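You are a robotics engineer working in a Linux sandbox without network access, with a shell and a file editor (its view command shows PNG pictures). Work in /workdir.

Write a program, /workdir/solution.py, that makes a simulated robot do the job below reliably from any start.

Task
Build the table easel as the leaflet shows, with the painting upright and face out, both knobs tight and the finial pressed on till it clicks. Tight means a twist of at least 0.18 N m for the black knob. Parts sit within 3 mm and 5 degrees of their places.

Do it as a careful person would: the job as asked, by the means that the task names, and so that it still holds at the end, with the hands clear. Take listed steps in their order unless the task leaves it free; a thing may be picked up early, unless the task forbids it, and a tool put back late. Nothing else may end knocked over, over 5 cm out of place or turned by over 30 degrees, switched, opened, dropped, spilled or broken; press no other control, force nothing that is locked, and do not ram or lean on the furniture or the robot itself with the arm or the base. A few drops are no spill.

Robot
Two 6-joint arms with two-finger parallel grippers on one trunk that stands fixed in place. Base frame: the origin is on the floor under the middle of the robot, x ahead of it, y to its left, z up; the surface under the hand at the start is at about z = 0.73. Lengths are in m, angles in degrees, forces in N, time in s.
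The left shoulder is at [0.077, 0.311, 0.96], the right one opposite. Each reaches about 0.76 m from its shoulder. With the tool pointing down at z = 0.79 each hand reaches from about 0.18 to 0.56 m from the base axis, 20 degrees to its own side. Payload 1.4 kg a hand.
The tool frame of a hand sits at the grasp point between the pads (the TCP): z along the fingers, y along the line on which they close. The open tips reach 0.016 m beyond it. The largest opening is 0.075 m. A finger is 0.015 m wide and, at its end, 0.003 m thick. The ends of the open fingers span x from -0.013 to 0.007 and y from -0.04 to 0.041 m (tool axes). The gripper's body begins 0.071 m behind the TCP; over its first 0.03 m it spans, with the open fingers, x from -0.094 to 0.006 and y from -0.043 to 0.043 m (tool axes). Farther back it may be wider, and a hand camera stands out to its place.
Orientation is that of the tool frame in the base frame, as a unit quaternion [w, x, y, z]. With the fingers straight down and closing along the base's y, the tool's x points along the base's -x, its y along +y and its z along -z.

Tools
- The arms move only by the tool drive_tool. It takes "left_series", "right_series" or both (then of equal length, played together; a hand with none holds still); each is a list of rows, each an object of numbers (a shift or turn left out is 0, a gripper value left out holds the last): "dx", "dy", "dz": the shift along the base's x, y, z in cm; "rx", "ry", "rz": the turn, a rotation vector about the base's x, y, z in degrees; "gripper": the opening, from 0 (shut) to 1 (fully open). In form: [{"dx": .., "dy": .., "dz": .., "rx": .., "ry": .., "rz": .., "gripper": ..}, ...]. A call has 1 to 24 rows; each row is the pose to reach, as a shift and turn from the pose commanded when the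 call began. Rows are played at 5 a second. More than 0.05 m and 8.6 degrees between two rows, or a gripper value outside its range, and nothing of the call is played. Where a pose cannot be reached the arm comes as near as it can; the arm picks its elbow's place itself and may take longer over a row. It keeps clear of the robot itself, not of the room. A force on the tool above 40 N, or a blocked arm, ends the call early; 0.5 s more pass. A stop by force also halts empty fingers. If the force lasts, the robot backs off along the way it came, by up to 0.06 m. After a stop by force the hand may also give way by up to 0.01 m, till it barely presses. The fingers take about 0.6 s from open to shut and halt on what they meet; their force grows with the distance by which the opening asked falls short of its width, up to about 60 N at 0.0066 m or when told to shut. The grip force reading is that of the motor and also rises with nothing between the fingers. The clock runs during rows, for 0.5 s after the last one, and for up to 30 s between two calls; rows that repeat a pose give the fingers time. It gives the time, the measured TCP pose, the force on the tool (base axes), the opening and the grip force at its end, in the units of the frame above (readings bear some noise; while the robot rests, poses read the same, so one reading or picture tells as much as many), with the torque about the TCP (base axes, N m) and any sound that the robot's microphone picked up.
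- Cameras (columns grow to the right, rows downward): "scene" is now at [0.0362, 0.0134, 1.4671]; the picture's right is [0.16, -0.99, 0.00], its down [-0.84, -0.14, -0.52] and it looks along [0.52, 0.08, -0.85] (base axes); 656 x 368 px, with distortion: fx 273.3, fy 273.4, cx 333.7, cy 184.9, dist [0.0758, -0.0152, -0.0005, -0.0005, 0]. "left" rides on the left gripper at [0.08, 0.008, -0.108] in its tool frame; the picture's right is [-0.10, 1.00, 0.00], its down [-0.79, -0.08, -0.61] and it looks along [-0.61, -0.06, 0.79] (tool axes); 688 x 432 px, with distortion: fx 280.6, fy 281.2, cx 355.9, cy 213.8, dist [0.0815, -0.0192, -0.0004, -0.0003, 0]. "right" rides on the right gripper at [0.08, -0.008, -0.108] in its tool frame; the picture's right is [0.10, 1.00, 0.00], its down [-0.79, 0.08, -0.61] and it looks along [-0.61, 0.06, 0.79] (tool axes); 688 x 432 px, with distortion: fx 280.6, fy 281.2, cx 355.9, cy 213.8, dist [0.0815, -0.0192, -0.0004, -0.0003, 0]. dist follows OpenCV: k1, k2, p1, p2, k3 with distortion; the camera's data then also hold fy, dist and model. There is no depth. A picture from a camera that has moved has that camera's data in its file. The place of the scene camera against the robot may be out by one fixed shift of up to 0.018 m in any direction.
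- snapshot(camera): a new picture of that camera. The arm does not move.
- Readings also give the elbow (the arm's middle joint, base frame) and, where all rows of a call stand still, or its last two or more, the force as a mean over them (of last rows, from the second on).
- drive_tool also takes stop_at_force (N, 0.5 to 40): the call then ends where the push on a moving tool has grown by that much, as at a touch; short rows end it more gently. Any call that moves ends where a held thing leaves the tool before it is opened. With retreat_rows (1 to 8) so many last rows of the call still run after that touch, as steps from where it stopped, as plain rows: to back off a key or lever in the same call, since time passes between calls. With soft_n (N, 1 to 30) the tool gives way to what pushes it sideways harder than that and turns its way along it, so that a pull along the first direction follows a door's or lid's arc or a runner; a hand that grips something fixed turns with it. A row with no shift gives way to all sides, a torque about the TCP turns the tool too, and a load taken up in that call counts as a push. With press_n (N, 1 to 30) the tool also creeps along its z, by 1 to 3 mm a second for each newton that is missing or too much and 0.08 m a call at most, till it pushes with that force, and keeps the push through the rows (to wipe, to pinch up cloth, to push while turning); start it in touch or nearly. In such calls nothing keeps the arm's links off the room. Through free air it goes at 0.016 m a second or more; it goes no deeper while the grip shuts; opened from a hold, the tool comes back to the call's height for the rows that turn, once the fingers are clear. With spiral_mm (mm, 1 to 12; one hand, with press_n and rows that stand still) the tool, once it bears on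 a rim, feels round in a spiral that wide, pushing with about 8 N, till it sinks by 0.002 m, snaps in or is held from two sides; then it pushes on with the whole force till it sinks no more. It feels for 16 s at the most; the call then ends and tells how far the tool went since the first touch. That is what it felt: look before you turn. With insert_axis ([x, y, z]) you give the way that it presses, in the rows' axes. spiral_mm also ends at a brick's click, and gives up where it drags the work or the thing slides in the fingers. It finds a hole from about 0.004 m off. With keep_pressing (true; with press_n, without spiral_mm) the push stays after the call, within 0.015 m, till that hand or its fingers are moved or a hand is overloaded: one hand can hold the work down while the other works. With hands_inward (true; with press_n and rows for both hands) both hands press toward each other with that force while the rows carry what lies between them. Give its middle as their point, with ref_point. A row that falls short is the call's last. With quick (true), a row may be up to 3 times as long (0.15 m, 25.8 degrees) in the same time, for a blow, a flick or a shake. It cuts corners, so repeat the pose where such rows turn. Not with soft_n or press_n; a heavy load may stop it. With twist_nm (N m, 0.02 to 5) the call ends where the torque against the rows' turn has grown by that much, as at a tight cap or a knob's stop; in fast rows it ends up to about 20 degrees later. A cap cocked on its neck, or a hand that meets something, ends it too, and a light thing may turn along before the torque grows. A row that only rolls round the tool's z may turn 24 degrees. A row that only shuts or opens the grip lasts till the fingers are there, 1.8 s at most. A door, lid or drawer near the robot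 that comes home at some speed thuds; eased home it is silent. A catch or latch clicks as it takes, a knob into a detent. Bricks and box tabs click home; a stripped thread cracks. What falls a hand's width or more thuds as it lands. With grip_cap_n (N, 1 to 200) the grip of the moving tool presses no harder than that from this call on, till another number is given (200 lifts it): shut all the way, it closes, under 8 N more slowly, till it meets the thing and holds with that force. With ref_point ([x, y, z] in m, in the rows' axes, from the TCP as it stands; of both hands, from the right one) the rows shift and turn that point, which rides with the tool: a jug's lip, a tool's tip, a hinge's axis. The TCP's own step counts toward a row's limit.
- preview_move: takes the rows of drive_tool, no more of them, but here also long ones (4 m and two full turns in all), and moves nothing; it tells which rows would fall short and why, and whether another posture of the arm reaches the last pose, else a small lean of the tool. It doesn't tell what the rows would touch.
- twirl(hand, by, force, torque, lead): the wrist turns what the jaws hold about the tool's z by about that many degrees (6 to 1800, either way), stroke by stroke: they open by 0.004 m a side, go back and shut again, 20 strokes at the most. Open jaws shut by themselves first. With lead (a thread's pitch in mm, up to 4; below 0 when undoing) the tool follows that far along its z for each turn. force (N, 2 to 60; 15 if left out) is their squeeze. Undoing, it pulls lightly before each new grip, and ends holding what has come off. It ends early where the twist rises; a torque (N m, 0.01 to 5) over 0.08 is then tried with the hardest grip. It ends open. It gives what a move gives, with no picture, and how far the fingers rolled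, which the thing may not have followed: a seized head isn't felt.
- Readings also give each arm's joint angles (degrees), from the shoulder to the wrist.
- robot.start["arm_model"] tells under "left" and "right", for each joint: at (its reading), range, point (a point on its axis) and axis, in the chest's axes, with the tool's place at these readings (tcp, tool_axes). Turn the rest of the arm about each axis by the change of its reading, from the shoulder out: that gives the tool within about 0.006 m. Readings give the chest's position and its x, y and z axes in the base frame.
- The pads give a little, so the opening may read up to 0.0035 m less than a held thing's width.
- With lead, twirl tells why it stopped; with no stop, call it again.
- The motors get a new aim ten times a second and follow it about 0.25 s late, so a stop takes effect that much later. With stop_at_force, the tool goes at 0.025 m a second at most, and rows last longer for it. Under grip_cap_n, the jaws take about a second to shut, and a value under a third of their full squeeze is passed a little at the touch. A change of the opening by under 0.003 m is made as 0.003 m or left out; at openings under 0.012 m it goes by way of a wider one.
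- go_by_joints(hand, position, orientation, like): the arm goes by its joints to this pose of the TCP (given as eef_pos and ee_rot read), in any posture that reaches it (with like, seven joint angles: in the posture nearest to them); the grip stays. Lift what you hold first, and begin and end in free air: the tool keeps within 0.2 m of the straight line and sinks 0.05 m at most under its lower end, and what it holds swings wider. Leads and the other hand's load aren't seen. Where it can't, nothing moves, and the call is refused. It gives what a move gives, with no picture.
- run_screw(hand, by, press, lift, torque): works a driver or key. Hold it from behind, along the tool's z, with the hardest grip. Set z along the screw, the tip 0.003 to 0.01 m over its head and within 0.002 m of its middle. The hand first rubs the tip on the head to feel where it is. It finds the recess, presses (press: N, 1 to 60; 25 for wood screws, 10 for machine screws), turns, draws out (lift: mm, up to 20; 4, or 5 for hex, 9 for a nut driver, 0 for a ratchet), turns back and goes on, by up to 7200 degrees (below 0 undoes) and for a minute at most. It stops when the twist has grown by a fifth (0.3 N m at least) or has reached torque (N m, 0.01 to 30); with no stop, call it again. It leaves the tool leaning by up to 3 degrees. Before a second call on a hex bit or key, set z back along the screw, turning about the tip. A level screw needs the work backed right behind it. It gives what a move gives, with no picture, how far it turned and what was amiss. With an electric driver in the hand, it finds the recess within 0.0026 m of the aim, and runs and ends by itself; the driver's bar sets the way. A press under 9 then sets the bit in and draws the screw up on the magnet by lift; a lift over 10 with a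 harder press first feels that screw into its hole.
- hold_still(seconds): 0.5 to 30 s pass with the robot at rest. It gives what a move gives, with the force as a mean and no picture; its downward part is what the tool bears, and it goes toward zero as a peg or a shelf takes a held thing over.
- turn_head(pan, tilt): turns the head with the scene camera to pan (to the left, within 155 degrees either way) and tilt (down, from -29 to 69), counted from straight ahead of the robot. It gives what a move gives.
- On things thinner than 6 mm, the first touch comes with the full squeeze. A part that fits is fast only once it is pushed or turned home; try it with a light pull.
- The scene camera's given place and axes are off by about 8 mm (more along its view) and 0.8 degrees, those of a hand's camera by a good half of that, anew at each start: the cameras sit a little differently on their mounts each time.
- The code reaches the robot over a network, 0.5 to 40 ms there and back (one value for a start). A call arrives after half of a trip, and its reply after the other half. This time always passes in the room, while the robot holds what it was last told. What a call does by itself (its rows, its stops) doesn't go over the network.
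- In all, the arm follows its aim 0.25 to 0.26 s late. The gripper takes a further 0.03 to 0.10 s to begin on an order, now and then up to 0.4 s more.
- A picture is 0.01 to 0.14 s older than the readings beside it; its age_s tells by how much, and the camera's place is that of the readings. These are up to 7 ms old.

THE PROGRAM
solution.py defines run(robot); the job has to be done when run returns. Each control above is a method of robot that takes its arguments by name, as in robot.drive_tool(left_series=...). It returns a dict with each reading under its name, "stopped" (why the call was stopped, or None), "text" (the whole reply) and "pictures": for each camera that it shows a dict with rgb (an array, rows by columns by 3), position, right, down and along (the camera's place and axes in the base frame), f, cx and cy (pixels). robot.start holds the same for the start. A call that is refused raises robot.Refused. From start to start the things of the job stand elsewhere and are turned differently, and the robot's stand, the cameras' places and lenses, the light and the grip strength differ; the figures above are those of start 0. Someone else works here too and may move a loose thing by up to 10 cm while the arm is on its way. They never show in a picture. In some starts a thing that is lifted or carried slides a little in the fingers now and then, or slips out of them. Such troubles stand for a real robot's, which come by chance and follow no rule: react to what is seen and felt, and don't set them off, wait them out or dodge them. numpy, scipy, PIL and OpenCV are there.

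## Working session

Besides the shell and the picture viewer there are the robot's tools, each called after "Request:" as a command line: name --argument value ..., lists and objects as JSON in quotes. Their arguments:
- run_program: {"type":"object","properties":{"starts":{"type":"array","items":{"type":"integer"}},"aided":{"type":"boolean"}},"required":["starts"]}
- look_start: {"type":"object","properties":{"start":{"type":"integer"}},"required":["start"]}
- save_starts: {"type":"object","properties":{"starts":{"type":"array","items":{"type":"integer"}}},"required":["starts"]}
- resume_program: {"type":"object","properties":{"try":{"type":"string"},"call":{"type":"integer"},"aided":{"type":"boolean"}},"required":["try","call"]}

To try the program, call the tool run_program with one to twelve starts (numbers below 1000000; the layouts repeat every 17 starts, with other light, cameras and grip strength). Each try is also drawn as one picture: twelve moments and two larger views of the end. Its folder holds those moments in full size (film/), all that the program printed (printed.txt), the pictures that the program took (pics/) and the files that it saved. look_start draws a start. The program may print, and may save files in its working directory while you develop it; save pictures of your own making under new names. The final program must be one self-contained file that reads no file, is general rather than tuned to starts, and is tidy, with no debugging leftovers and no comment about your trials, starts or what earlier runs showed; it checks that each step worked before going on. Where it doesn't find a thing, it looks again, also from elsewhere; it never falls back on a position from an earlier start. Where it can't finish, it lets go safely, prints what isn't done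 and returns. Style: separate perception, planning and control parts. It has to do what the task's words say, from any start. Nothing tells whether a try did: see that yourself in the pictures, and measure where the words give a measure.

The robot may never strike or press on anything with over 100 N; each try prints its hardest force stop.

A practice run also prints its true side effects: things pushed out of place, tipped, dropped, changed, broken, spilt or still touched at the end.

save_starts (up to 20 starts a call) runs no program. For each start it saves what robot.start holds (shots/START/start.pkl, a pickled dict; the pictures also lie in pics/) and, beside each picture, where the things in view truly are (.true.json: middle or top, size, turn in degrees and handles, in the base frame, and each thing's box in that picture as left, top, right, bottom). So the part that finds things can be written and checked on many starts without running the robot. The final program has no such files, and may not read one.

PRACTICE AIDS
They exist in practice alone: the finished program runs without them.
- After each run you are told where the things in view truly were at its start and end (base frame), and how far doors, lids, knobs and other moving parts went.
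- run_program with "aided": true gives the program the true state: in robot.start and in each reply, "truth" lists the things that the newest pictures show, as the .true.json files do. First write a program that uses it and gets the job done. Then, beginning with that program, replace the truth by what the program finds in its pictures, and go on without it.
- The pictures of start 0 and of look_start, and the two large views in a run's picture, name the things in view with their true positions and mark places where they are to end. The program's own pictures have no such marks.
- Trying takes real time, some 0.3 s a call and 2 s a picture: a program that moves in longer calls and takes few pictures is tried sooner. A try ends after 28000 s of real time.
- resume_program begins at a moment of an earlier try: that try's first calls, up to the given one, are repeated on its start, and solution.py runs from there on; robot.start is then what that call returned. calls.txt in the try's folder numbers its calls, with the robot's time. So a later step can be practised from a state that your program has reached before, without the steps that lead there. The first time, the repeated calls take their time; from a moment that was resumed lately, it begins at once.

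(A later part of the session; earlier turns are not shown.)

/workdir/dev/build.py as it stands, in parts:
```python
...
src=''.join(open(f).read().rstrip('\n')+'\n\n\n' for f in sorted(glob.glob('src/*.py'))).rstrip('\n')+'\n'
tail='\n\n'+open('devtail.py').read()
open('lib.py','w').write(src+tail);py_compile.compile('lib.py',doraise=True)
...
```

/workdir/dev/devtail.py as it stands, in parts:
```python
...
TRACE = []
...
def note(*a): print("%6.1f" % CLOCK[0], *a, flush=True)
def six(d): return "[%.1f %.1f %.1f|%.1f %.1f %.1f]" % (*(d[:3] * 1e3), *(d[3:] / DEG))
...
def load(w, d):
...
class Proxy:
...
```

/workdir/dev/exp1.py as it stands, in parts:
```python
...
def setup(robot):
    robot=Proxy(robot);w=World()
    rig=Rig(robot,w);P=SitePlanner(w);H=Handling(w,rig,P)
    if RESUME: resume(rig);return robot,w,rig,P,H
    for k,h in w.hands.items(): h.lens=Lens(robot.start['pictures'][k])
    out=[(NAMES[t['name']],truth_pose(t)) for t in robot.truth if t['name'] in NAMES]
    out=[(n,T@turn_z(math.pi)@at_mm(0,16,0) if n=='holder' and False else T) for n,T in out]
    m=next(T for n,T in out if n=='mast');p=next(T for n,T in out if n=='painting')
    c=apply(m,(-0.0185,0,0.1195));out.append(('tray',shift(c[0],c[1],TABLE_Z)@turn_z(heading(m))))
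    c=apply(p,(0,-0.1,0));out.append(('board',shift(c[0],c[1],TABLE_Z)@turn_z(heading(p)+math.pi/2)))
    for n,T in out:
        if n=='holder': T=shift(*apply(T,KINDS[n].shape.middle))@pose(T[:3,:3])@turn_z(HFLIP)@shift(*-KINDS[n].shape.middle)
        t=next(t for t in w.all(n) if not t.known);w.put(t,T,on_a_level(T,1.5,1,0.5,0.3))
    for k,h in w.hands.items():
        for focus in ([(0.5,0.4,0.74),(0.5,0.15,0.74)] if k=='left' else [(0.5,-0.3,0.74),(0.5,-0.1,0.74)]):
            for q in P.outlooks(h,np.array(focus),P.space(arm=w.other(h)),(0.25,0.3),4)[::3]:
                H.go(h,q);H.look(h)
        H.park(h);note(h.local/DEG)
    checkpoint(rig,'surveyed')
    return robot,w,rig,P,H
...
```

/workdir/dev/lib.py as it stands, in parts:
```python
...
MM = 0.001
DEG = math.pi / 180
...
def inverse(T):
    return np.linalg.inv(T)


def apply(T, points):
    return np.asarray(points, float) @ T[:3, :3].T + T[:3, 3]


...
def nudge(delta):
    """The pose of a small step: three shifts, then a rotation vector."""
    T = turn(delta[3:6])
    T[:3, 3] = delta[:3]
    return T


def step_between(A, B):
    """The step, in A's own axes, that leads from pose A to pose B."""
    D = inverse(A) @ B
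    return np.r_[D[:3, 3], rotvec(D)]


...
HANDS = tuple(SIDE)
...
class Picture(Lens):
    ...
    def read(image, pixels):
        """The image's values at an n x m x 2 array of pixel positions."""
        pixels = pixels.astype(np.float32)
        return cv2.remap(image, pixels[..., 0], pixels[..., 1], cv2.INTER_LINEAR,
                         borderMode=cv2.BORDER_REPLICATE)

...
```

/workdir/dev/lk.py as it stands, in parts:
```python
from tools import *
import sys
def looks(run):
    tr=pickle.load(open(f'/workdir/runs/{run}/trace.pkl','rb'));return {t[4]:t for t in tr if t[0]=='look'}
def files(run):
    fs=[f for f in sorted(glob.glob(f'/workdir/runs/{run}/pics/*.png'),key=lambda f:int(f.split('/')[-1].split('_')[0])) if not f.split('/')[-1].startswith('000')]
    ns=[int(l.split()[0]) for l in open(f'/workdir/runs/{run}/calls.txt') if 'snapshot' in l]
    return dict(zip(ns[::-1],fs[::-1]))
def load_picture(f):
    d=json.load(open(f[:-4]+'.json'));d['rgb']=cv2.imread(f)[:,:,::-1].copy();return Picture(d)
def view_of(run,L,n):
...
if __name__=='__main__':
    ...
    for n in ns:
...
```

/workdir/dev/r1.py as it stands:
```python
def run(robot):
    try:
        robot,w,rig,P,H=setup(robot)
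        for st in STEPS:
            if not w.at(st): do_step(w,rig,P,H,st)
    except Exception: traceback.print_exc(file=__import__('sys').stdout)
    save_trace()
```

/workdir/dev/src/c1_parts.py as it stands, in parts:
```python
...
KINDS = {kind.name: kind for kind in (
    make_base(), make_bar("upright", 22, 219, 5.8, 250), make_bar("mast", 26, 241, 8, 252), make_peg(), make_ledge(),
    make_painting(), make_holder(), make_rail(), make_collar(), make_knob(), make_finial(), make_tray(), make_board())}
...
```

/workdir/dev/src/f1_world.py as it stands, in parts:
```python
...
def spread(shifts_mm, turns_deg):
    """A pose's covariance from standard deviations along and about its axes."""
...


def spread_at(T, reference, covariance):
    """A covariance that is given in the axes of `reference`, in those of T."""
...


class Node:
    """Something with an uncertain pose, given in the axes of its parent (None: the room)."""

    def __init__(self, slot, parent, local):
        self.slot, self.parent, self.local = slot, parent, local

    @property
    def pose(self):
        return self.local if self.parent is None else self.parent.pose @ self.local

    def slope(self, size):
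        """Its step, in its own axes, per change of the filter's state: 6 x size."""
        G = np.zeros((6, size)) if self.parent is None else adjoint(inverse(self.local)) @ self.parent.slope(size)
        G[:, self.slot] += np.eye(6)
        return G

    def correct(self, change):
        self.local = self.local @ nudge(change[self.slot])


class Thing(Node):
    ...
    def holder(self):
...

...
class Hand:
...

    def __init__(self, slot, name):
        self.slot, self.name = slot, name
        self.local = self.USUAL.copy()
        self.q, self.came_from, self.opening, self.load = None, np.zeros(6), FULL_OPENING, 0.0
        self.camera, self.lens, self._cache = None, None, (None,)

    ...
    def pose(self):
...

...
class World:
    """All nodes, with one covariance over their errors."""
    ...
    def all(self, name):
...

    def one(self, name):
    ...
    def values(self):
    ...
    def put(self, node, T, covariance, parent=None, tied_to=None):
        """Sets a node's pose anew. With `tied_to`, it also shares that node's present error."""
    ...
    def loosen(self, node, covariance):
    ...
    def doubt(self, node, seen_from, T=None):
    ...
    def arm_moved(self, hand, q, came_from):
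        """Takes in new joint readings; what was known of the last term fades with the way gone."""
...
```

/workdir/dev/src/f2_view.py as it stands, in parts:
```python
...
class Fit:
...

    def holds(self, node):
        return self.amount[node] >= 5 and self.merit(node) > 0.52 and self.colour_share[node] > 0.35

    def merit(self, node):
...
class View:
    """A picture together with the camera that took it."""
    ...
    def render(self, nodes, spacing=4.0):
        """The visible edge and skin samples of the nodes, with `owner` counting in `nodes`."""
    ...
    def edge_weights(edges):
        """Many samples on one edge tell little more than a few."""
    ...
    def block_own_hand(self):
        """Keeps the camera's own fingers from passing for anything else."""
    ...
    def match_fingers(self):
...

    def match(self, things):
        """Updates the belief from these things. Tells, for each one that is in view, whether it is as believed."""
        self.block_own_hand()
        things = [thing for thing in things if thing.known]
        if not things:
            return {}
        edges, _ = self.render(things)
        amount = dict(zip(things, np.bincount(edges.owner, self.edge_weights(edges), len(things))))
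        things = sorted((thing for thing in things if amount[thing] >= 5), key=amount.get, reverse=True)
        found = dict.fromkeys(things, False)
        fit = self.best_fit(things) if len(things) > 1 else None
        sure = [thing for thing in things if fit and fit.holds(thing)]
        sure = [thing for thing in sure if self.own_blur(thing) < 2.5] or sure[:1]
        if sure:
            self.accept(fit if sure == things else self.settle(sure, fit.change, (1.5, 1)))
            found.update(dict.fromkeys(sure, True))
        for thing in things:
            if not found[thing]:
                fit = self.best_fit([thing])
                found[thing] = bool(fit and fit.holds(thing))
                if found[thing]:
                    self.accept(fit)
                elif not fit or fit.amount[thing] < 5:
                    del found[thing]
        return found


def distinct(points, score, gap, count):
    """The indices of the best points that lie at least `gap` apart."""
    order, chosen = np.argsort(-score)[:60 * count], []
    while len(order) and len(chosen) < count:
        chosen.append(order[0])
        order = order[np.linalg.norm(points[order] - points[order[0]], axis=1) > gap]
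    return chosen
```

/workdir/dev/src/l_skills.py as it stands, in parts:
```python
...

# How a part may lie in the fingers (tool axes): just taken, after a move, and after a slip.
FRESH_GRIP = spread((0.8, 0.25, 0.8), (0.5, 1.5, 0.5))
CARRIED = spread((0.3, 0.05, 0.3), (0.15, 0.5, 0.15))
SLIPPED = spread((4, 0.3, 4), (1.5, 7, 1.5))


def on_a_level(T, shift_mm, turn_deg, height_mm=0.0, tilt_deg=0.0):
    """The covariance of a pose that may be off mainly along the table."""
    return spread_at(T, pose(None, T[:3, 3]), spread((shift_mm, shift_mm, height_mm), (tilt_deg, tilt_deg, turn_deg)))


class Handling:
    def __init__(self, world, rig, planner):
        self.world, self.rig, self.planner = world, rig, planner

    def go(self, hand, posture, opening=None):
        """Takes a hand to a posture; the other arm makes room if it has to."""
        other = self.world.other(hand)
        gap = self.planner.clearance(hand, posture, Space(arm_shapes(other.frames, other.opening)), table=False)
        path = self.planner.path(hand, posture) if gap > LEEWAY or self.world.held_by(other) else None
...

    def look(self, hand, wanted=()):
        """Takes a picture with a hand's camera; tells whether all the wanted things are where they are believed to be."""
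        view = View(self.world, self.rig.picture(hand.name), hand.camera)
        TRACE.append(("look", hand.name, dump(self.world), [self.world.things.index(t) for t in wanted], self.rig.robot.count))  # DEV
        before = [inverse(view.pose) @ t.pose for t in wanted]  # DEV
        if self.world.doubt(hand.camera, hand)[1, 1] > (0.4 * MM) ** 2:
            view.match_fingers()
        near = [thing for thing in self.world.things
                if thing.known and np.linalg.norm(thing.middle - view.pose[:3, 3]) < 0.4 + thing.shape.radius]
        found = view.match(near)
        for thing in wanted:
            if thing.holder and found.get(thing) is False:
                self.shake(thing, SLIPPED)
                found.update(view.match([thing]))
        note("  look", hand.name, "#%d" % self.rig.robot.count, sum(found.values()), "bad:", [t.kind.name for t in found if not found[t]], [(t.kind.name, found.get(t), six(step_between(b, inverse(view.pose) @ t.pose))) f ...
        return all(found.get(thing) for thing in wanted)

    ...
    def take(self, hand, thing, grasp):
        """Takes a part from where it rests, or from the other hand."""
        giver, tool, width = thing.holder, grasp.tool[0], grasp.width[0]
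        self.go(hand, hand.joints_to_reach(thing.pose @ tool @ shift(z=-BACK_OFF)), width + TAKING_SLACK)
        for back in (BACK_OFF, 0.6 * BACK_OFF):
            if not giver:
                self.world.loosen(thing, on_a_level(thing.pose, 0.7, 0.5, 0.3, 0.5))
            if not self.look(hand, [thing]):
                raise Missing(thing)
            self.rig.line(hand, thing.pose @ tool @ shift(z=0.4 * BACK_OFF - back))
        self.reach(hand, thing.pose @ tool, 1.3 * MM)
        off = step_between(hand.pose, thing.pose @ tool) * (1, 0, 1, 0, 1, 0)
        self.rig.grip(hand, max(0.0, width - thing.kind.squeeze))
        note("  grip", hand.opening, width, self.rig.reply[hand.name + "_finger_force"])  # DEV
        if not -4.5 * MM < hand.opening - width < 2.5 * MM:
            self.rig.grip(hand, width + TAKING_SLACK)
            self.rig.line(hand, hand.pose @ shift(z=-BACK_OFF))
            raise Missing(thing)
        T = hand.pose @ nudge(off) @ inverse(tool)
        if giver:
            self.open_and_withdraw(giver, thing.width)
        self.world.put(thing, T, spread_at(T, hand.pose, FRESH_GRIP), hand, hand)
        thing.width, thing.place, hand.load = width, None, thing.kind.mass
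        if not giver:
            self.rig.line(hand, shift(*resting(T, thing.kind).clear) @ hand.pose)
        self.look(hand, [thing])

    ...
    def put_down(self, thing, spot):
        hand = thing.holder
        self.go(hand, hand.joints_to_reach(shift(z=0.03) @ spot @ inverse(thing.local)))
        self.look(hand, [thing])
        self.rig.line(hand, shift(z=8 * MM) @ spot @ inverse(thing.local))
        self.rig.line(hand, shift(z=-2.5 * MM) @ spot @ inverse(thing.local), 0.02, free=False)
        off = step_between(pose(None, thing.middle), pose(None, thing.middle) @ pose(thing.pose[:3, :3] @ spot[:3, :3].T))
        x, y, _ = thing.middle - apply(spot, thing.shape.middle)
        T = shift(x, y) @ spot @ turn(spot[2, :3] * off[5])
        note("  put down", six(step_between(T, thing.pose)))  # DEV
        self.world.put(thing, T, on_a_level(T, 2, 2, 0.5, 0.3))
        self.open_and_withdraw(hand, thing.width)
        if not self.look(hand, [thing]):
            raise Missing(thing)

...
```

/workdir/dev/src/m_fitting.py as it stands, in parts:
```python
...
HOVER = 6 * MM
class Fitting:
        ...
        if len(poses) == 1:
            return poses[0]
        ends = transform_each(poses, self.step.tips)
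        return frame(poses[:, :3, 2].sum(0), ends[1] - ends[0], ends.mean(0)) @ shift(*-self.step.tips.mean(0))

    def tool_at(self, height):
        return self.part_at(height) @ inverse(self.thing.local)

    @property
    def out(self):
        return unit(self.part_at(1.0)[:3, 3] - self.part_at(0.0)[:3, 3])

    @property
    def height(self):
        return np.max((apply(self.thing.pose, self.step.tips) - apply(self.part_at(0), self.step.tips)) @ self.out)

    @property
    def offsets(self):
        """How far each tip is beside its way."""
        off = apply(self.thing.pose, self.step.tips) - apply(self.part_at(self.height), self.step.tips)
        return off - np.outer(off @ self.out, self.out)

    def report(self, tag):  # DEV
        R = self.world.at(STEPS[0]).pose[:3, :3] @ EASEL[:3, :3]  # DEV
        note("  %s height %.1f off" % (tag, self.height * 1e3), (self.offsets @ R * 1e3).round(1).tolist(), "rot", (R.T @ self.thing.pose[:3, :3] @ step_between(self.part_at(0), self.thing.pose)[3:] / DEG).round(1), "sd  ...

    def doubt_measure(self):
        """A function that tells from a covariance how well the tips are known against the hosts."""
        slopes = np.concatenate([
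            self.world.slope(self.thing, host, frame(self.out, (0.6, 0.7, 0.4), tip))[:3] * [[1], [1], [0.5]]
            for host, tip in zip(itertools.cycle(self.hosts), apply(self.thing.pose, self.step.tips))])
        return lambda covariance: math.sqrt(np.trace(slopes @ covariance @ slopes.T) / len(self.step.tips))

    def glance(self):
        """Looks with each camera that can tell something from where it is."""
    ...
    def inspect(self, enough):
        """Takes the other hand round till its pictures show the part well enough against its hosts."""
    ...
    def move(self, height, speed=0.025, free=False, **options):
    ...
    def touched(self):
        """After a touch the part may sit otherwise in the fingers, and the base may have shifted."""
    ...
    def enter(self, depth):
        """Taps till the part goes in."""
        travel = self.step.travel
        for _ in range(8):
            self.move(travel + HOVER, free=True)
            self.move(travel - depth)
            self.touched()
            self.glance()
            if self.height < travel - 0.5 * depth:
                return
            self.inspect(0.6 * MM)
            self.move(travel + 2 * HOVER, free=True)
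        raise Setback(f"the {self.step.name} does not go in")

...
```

View /tmp/lk.png

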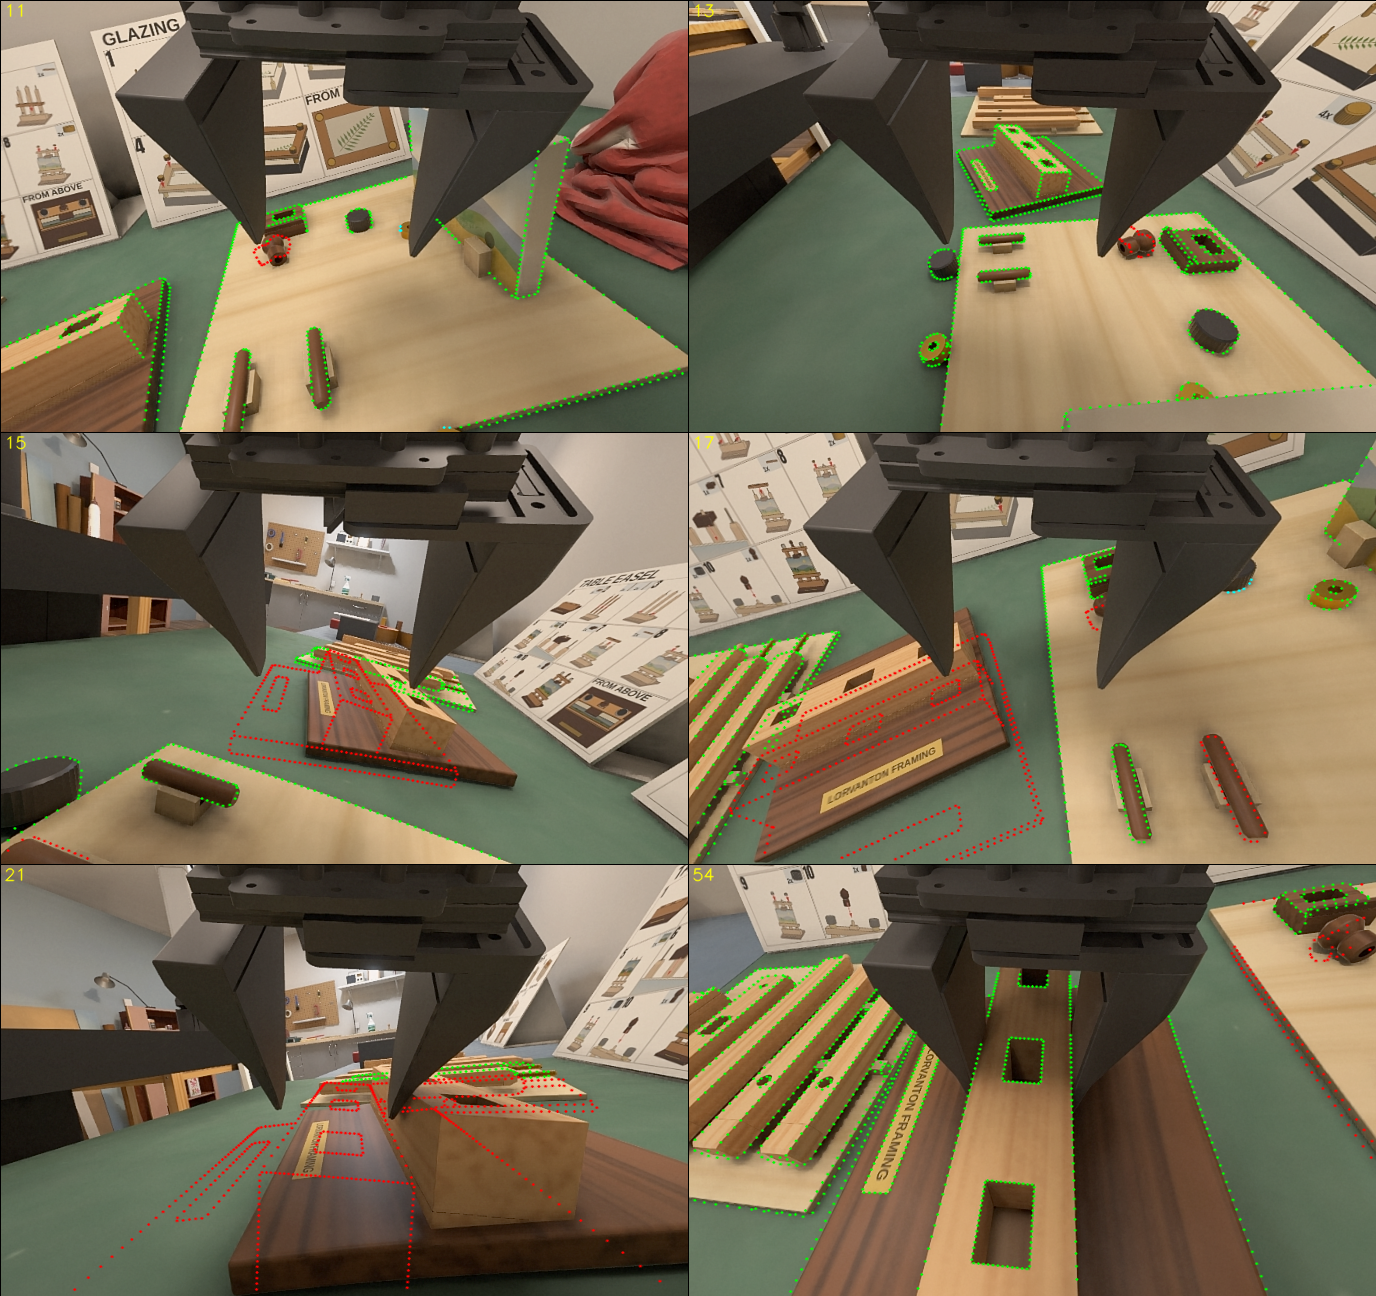

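```bash
cd /workdir/dev; python - <<'EOF'
s=open('src/f2_view.py').read()
s=s.replace('''

def distinct(''','''
    def match_loosely(self, things, loose):
        """Matches things once more, with more doubt about some nodes. That doubt only stays if it helps."""
        covariance = self.world.cov.copy()
        for node in loose:
            self.world.loosen(node, node.surprises)
        found = self.match(things, strict=True)
        if not any(found.values()):
            self.world.cov = covariance
        return {thing: True for thing in found if found[thing]}

    def check(self, things):
        """Like match, but allows for a thing that was nudged and for a camera that is not quite where it is believed."""
        found = self.match(things)
        amount = self.amounts([thing for thing in found if thing.holder is not self.camera.parent])
        missed = sorted((thing for thing in amount if not found[thing]), key=amount.get, reverse=True)
        if 2 * sum(amount[thing] for thing in missed) > sum(amount.values()):
            found.update(self.match_loosely(missed, [self.camera.parent or self.camera, missed[0].root]))
        for thing in sorted(found, key=lambda thing: -thing.shape.radius):
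            if not found[thing]:
                found.update(self.match([thing]))
            if not found[thing]:
                found.update(self.match_loosely([thing], [thing]))
        return found


def distinct(''')
s=s.replace('''    def match(self, things):
        """Updates the belief from these things. Tells, for each one that is in view, whether it is as believed."""
        self.block_own_hand()
        things = [thing for thing in things if thing.known]
        if not things:
            return {}
        edges, _ = self.render(things)
        amount = dict(zip(things, np.bincount(edges.owner, self.edge_weights(edges), len(things))))
        things = sorted(''','''    def amounts(self, things):
        """How much of each thing is in view."""
        edges = self.render(things)[0] if things else None
        return dict(zip(things, np.bincount(edges.owner, self.edge_weights(edges), len(things)))) if things else {}

    def match(self, things, strict=False):
        """Updates the belief from these things. Tells, for each one that is in view, whether it is as believed."""
        amount = self.amounts(things)
        things = sorted(''')
s=s.replace("if fit and fit.holds(thing)]","if fit and fit.holds(thing, strict)]").replace("bool(fit and fit.holds(thing))","bool(fit and fit.holds(thing, strict))")
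s=s.replace('''    def holds(self, node):
        return self.amount[node] >= 5 and self.merit(node) > 0.52 and self.colour_share[node] > 0.35
''','''    def holds(self, node, strict=False):
        amount, merit = (9, 0.6) if strict else (5, 0.52)
        return self.amount[node] >= amount and self.merit(node) > merit and self.colour_share[node] > 0.35
''')
s=s.replace('''        """Like match, but allows''','''        """Like match, but allows''').replace('''        found = self.match(things)
        amount = self.amounts([thing for thing in found''','''        self.block_own_hand()
        found = self.match([thing for thing in things if thing.known])
        amount = self.amounts([thing for thing in found''')
open('src/f2_view.py','w').write(s)

s=open('src/f1_world.py').read()
s=s.replace('''class Node:
    """Something with an uncertain pose, given in the axes of its parent (None: the room)."""
''','''def on_a_level(T, shift_mm, turn_deg, height_mm=0.0, tilt_deg=0.0):
    """The covariance of a pose that may be off mainly along the table."""
    return spread_at(T, pose(None, T[:3, 3]), spread((shift_mm, shift_mm, height_mm), (tilt_deg, tilt_deg, turn_deg)))


class Node:
    """Something with an uncertain pose, given in the axes of its parent (None: the room)."""

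    surprises = spread(3, 0.3)
''')
s=s.replace('''    @property
    def middle(self):
        return apply(self.pose, self.shape.middle)
''','''    @property
    def root(self):
        return self.parent.root if isinstance(self.parent, Thing) else self

    @property
    def middle(self):
        return apply(self.pose, self.shape.middle)

    @property
    def surprises(self):
        """The covariance of a slip in the fingers, or of a nudge."""
        if self.holder:
            return spread_at(self.pose, self.holder.pose, spread((4, 0.3, 4), (1.5, 7, 1.5)))
        if self.place and self.place.hosts:
            return spread(1.5, 0.8)
        if self.kind.lies_flat:
            return on_a_level(self.pose, 4, 1.5)
        return on_a_level(self.pose, 4, min(25, 0.25 / self.shape.radius), 1, 2)
''')
s=s.replace('''    def __init__(self, slot, name):
        self.slot, self.name = slot, name''','''    surprises = np.diag((DOUBT * np.array([[0.3], [0.3], [0.3], [0.0], [3.0]])).ravel() ** 2)

    def __init__(self, slot, name):
        self.slot, self.name = slot, name''')
open('src/f1_world.py','w').write(s)

s=open('src/c1_parts.py').read()
s=s.replace('''    @property
    def passable(self):''','''    @property
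    def lies_flat(self):
        return self.name in ("base", "tray", "board")

    @property
    def passable(self):''')
open('src/c1_parts.py','w').write(s)

s=open('src/l_skills.py').read()
a=s.index('SLIPPED =');b=s.index('class Handling')
s=s[:a]+'\n\n'+s[b:]
s=s.replace("just taken, after a move, and after a slip.","just taken, and after a move.")
a=s.index("        found = view.match(near)");b=s.index('        note("  look"')
s=s[:a]+"        found = view.check(near)\n"+s[b:]
s=s.replace('''        self.world.put(thing, T, spread_at(T, hand.pose, FRESH_GRIP), hand, hand)
''','''        else:
            self.stir(thing)
        self.world.put(thing, T, spread_at(T, hand.pose, FRESH_GRIP), hand, hand)
''')
s=s.replace('''    def look(self''','''    def stir(self, thing):
        """Whatever lies near a part that is taken or put down may shift a little."""
        for other in self.world.things:
            if other.known and other.parent is None and np.linalg.norm(other.middle - thing.middle) < other.shape.radius + thing.shape.radius:
                self.world.loosen(other, 0.3 ** 2 * other.surprises)

    def look(self''')
s=s.replace('''        self.world.put(thing, T, on_a_level(T, 2, 2, 0.5, 0.3))
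''','''        self.stir(thing)
        self.world.put(thing, T, on_a_level(T, 2, 2, 0.5, 0.3))
''')
open('src/l_skills.py','w').write(s)

s=open('src/m_fitting.py').read()
s=s.replace('''        for _ in range(8):
            self.move(travel + HOVER, free=True)
            self.move(travel - depth)
            self.touched()
            self.glance()
            if self.height < travel - 0.5 * depth:
                return
            self.inspect(0.6 * MM)
''','''        for _ in range(12):
            self.move(travel + HOVER, free=True)
            for deeper in (0, 5 * MM, 10 * MM):
                self.move(travel - depth - deeper)
                self.touched()
                self.glance()
                if self.height < travel - 0.6 * depth:
                    return
                self.inspect(0.6 * MM)
                if self.height > travel - 0.8 * MM or np.abs(self.offsets).max() > 2.5 * MM:
                    break
''')
open('src/m_fitting.py','w').write(s)

s=open('devtail.py').read()
s+='''DEPTH = [0]
def _logged(name, describe):
    plain = getattr(World, name)
    def f(w, *a, **k):
        if not DEPTH[0] and getattr(w, "logged", False) and a[0] is not w.lens and "match_loosely" not in [x.name for x in traceback.extract_stack(limit=3)]: TRACE.append(("op", name, w.nodes.index(a[0])) + describe(w, *a, **k))
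        DEPTH[0] += 1
        try: return plain(w, *a, **k)
        finally: DEPTH[0] -= 1
    setattr(World, name, f)
_ix = lambda w, n: None if n is None else w.nodes.index(n)
_logged("put", lambda w, n, T, c, parent=None, tied_to=None: (T if T is None or tied_to is None else inverse(tied_to.pose) @ T, c, _ix(w, parent), _ix(w, tied_to)))
_logged("loosen", lambda w, n, c: (c,))
_logged("relabel", lambda w, n, m: (m,))
_logged("arm_moved", lambda w, n, q, c: (q, c))
'''
open('devtail.py','w').write(s)
s=open('exp1.py').read()
s=s.replace("robot=Proxy(robot);w=World()","robot=Proxy(robot);w=World();w.logged=True")
s=s.replace("    for n,T in out:\n        if n=='holder'","    for n,T in sorted(out,key=lambda p:p[0] not in('tray','board')):\n        if n=='holder'")
s=s.replace("w.put(t,T,on_a_level(T,1.5,1,0.5,0.3))","w.put(t,T,on_a_level(T,1.5,1 if n!='finial' else 40,0.5,0.3 if KINDS[n].lies_flat else 3),w.one('board') if n in('peg','painting','holder') else None)")
open('exp1.py','w').write(s)
EOF
python build.py exp1.py r1.py
cat > replay0.py <<'EOF'
from lk import *
run=sys.argv[1];L=looks(run);F=files(run);w=None;last=None
for n in sorted(L):
    t=L[n];d=load(World(),t[2])
    if w is None: w=load(World(),t[2])
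    for k in HANDS:
        a,b=w.hands[k],d.hands[k];w.arm_moved(a,b.q,b.came_from);a.opening,a.load=b.opening,b.load
    for i,(a,b) in enumerate(zip(w.things,d.things)):
        pb=None if b.parent is None else w.nodes[d.nodes.index(b.parent)]
        if pb is not a.parent or (pb is None and np.abs(a.pose-b.pose)[:3,3].max()>0.02) or np.abs(a.local-b.local)[:3,:3].max()>0.5:
            for o in w.things:
                if o.parent is None and np.linalg.norm(o.middle-a.middle)<o.shape.radius+a.shape.radius: w.loosen(o,0.09*o.surprises)
            w.put(a,b.pose if pb is None else pb.pose@b.local,spread(1.5,1.5) if pb is not None else on_a_level(b.pose,2,2,.5,.3),pb,pb)
        a.place=b.place
        if a.holder: w.loosen(a,CARRIED)
    if w.one('base').place: w.loosen(w.one('base'),on_a_level(w.one('base').pose,.2,.15))
    h=w.hands[t[1]];v=View(w,load_picture(F[n]),h.camera);b=v.pose;t0=time.time()
    if w.doubt(h.camera,h)[1,1]>(0.4*MM)**2: v.match_fingers()
    sd=np.sqrt(np.diag(w.doubt(w.lens,None)))
    f=v.check([x for x in w.things if x.known and np.linalg.norm(x.middle-v.pose[:3,3])<0.4+x.shape.radius])
    if t[1]=='right' or not all(f.values()): print(n,t[1],sum(f.values()),[x.kind.name for x in f if not f[x]],six(step_between(b,v.pose)),'sd',six(sd),'%.1fs'%(time.time()-t0),flush=True)
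for h in w.hands.values(): print(h.local/DEG)
EOF
python replay0.py 017_start4 | cut -c1-150 > /tmp/rp.txt; grep -v "left.*\['finial'\]" /tmp/rp.txt
```

```text
2448 lines
11 right 8 ['finial'] [3.2 3.0 2.3|-3.6 0.1 0.8] sd [6.2 5.5 6.8|2.3 2.2 2.2] 0.4s
13 right 10 ['finial'] [1.0 0.5 0.1|1.5 -0.3 -0.4] sd [1.3 1.5 1.1|0.4 0.3 0.4] 0.3s
15 right 5 ['base', 'peg'] [1.1 -1.3 -0.7|0.1 0.0 0.2] sd [0.9 0.8 0.9|0.1 0.2 0.3] 0.5s
17 right 10 ['base', 'finial'] [1.3 -2.9 0.8|0.4 -0.2 -0.2] sd [1.0 0.7 0.7|0.2 0.2 0.2] 0.4s
21 right 4 ['base'] [0.6 -4.6 -3.5|0.9 -0.4 0.6] sd [0.7 1.0 0.9|0.1 0.1 0.2] 0.6s
30 left 4 ['knob'] [0.6 -0.2 -0.9|0.0 0.2 -0.0] sd [0.7 0.6 0.7|0.1 0.1 0.1] 0.2s
37 left 5 ['collar'] [-1.5 -2.2 -1.9|0.4 0.3 -0.5] sd [0.9 0.9 0.8|0.2 0.1 0.2] 0.2s
42 left 4 ['knob'] [-0.2 -0.5 -0.4|0.1 0.0 -0.1] sd [0.8 0.6 0.7|0.1 0.1 0.2] 0.3s
45 right 2 [] [5.7 -0.4 3.1|0.2 0.7 0.0] sd [1.5 1.4 1.8|0.4 0.4 0.4] 0.1s
47 right 2 [] [1.7 -0.3 0.7|0.0 -0.1 -0.3] sd [0.7 0.7 0.5|0.2 0.2 0.2] 0.1s
52 right 2 [] [-0.3 1.6 -0.4|-0.4 -0.1 -0.3] sd [0.6 0.7 0.6|0.2 0.2 0.2] 0.2s
54 right 9 ['finial'] [-0.3 0.3 -2.4|0.1 0.2 -0.1] sd [0.9 0.9 0.7|0.2 0.2 0.2] 0.3s
59 right 9 ['finial'] [-0.2 -1.2 0.2|0.3 -0.0 -0.1] sd [0.6 0.6 0.7|0.2 0.1 0.1] 0.3s
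75 right 6 [] [0.9 2.4 -1.5|-0.1 0.5 0.2] sd [0.6 0.7 0.6|0.2 0.2 0.2] 0.2s
78 right 5 [] [-2.0 1.5 -2.8|0.2 -0.2 -0.7] sd [0.9 0.7 0.9|0.2 0.1 0.2] 0.2s
81 right 5 [] [0.1 0.1 -0.1|0.0 0.0 0.0] sd [0.5 0.5 0.5|0.1 0.1 0.1] 0.1s
84 right 5 [] [-0.0 0.1 -0.0|0.0 0.0 -0.0] sd [0.5 0.4 0.4|0.1 0.1 0.1] 0.1s
88 right 5 [] [-0.1 0.1 -0.3|0.0 0.0 -0.0] sd [0.5 0.4 0.4|0.1 0.1 0.1] 0.2s
104 right 5 ['finial'] [1.0 1.4 -1.1|0.2 0.1 0.2] sd [0.6 0.7 0.7|0.1 0.2 0.1] 0.3s
106 right 7 [] [1.6 0.2 0.7|0.2 0.4 -0.1] sd [0.7 0.5 0.7|0.2 0.2 0.1] 0.2s
110 right 7 [] [0.2 0.1 0.4|0.1 -0.0 -0.1] sd [0.4 0.3 0.4|0.1 0.1 0.1] 0.2s
115 right 7 [] [0.1 0.1 0.2|0.0 -0.0 -0.0] sd [0.4 0.3 0.4|0.1 0.1 0.1] 0.2s
120 right 7 [] [0.1 0.0 0.1|0.0 -0.0 -0.0] sd [0.4 0.3 0.4|0.1 0.1 0.1] 0.2s
125 right 7 [] [0.0 0.0 0.1|0.0 -0.0 -0.0] sd [0.4 0.3 0.3|0.1 0.1 0.1] 0.2s
128 right 7 [] [0.0 0.0 0.1|0.0 -0.0 -0.0] sd [0.3 0.3 0.3|0.1 0.1 0.1] 0.2s
132 right 7 [] [0.1 0.1 0.1|0.0 -0.0 0.0] sd [0.3 0.3 0.3|0.1 0.1 0.1] 0.2s
150 right 5 [] [1.3 0.3 -0.4|0.0 0.2 0.1] sd [0.7 0.5 0.5|0.1 0.2 0.1] 0.2s
154 right 5 [] [0.2 0.1 -0.1|0.0 -0.0 0.0] sd [0.4 0.3 0.3|0.1 0.1 0.1] 0.2s
159 right 5 [] [0.1 -0.0 -0.1|0.0 -0.0 -0.0] sd [0.4 0.3 0.3|0.1 0.1 0.1] 0.2s
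164 right 5 [] [0.1 0.0 -0.1|0.0 -0.0 0.0] sd [0.4 0.3 0.3|0.1 0.1 0.1] 0.2s
169 right 5 [] [0.0 0.0 -0.0|0.0 -0.0 0.0] sd [0.4 0.3 0.3|0.1 0.1 0.1] 0.2s
172 right 4 [] [0.0 0.0 -0.0|0.0 -0.0 -0.0] sd [0.4 0.3 0.3|0.1 0.1 0.1] 0.2s
176 right 5 [] [0.0 -0.0 -0.0|0.0 0.0 -0.0] sd [0.4 0.3 0.3|0.1 0.1 0.1] 0.2s
180 left 11 ['knob', 'collar'] [4.1 -1.8 1.8|0.1 0.2 0.9] sd [0.8 0.7 0.8|0.1 0.1 0.2] 0.4s
182 left 10 ['knob', 'collar'] [0.0 -0.4 -0.8|0.2 -0.2 0.1] sd [0.5 0.5 0.6|0.1 0.1 0.1] 0.4s
195 right 6 [] [-0.6 1.3 -0.7|-0.0 -0.0 0.2] sd [0.5 0.5 0.4|0.1 0.1 0.1] 0.2s
200 left 7 ['finial', 'knob'] [-0.3 -0.1 0.0|-0.0 -0.1 -0.0] sd [0.6 0.4 0.5|0.1 0.1 0.1] 0.3s
201 right 7 [] [-0.2 -0.0 -0.3|0.0 -0.0 -0.0] sd [0.4 0.3 0.3|0.1 0.1 0.1] 0.2s
203 right 5 [] [-5.0 1.4 -1.6|0.6 0.3 -0.6] sd [0.5 0.7 0.6|0.1 0.1 0.1] 0.4s
205 left 7 ['finial', 'knob'] [-0.3 -0.1 -0.1|0.0 -0.0 -0.1] sd [0.4 0.3 0.4|0.1 0.1 0.1] 0.3s
206 right 6 [] [-0.2 0.0 -0.1|-0.1 0.1 0.1] sd [0.7 0.6 0.7|0.2 0.2 0.2] 0.1s
208 right 7 ['finial'] [2.2 1.7 1.9|-0.3 0.0 0.5] sd [1.0 1.2 1.4|0.2 0.3 0.3] 0.3s
211 right 7 ['finial'] [1.9 2.2 2.9|-0.1 0.2 0.4] sd [0.9 0.9 1.1|0.3 0.2 0.2] 0.4s
213 right 7 ['finial'] [0.3 0.0 0.3|0.0 0.0 0.1] sd [0.5 0.3 0.5|0.1 0.1 0.1] 0.3s
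215 right 6 [] [-1.6 0.8 0.2|-0.0 -0.1 0.1] sd [1.1 0.6 0.9|0.2 0.1 0.2] 0.3s
219 right 6 [] [-0.4 0.0 -0.1|-0.0 0.0 -0.0] sd [0.5 0.5 0.5|0.1 0.1 0.1] 0.1s
223 right 6 ['base', 'finial'] [0.6 -0.9 -0.1|0.3 -0.0 0.0] sd [0.7 0.6 0.6|0.2 0.2 0.2] 0.3s
225 right 5 ['finial', 'collar', 'base'] [0.0 -0.4 0.0|0.1 -0.0 -0.0] sd [0.5 0.4 0.4|0.1 0.1 0.1] 0.4s
232 right 5 ['base', 'collar'] [-0.1 -0.1 -0.1|0.0 -0.1 0.1] sd [0.4 0.4 0.4|0.1 0.1 0.1] 0.3s
243 left 7 ['peg'] [-0.6 -0.6 0.0|0.0 -0.0 -0.1] sd [0.6 0.6 0.6|0.1 0.1 0.2] 0.4s
246 right 7 [] [4.6 3.4 1.8|-0.4 -0.0 -0.7] sd [0.6 0.6 0.6|0.2 0.2 0.1] 0.5s
249 right 7 [] [0.6 1.2 0.9|-0.1 0.1 0.0] sd [0.5 0.6 0.6|0.1 0.1 0.1] 0.2s
259 right 7 [] [-0.4 0.6 0.4|-0.0 -0.0 -0.2] sd [0.5 0.5 0.5|0.1 0.1 0.1] 0.1s
264 right 7 [] [0.3 -0.4 -0.1|0.2 0.0 0.1] sd [0.6 0.6 0.5|0.1 0.1 0.1] 0.1s
267 right 7 [] [0.4 0.2 -0.1|0.0 0.0 -0.0] sd [0.4 0.4 0.4|0.1 0.1 0.1] 0.1s
272 right 7 [] [-0.1 0.4 0.4|-0.2 -0.0 0.1] sd [0.5 0.5 0.4|0.1 0.1 0.1] 0.1s
277 right 7 [] [0.2 0.4 0.2|-0.1 0.1 -0.1] sd [0.4 0.4 0.4|0.1 0.1 0.1] 0.1s
[[-1.37 -0.18 -0.13  1.54 -1.64 -2.06]
 [ 0.    0.06 -0.05  0.48  0.74  0.16]
 [ 0.    0.    0.    0.08  0.1  -0.02]
 [-0.16 -0.13  0.01 -0.08 -0.1  -0.06]
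 [ 0.05 -0.04 -0.06  0.01  0.01  0.11]]
[[ 1.91 -2.06  1.16 -2.7   1.67  2.03]
 [ 0.    0.09  0.13  0.5   0.84  0.2 ]
 [ 0.    0.    0.    0.16  0.03 -0.03]
 [-0.16 -0.03 -0.02 -0.04 -0.09 -0.07]
 [ 0.15  0.05 -0.05 -0.    0.03  0.03]]
```

```bash
cd /workdir && ls dev dev/src runs && wc -l dev/src/*.py
```

```text
dev:
__pycache__
arm0.py
armfit.py
armfit2.py
build.py
dbg1.py
dbg2.py
devtail.py
dimfit.py
dimfit2.py
exp1.py
fit.pkl
fr2.py
fr3.py
fr4.py
fric.py
gauge.py
gripfit.py
gripfit2.py
gripviews.json
kin.py
kin0.py
leaf.py
lib.py
lk.py
models0.py
mv.py
plan_grip.py
plan_views.py
plan_views2.py
r1.py
r2.py
reach.py
replay0.py
rt1.py
sfm.py
sfm_008_start0.pkl
sheet.py
site1.py
site2.py
site3.py
src
t1.py
tools.py
util.py
views.json
zoom.py

dev/src:
a_geometry.py
b_shapes.py
c1_parts.py
c2_robot.py
c3_steps.py
d_edges.py
e_colours.py
f1_world.py
f2_view.py
h_space.py
i_motion.py
j_routes.py
j_site.py
k_rig.py
l_skills.py
m_fitting.py

runs:
002_start0
003_start0
004_start0
005_start0
005_start1
006_start0
007_start0
008_start0
009_start0
009_start1
010_start1
011_start0
012_start0
013_start0
014_start0
015_start0
016_start0
017_start4
   127 dev/src/a_geometry.py
   162 dev/src/b_shapes.py
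   168 dev/src/c1_parts.py
   165 dev/src/c2_robot.py
    46 dev/src/c3_steps.py
   248 dev/src/d_edges.py
     2 dev/src/e_colours.py
   230 dev/src/f1_world.py
   253 dev/src/f2_view.py
    85 dev/src/h_space.py
   137 dev/src/i_motion.py
   228 dev/src/j_routes.py
    86 dev/src/j_site.py
   131 dev/src/k_rig.py
   138 dev/src/l_skills.py
   224 dev/src/m_fitting.py
  2430 total
```

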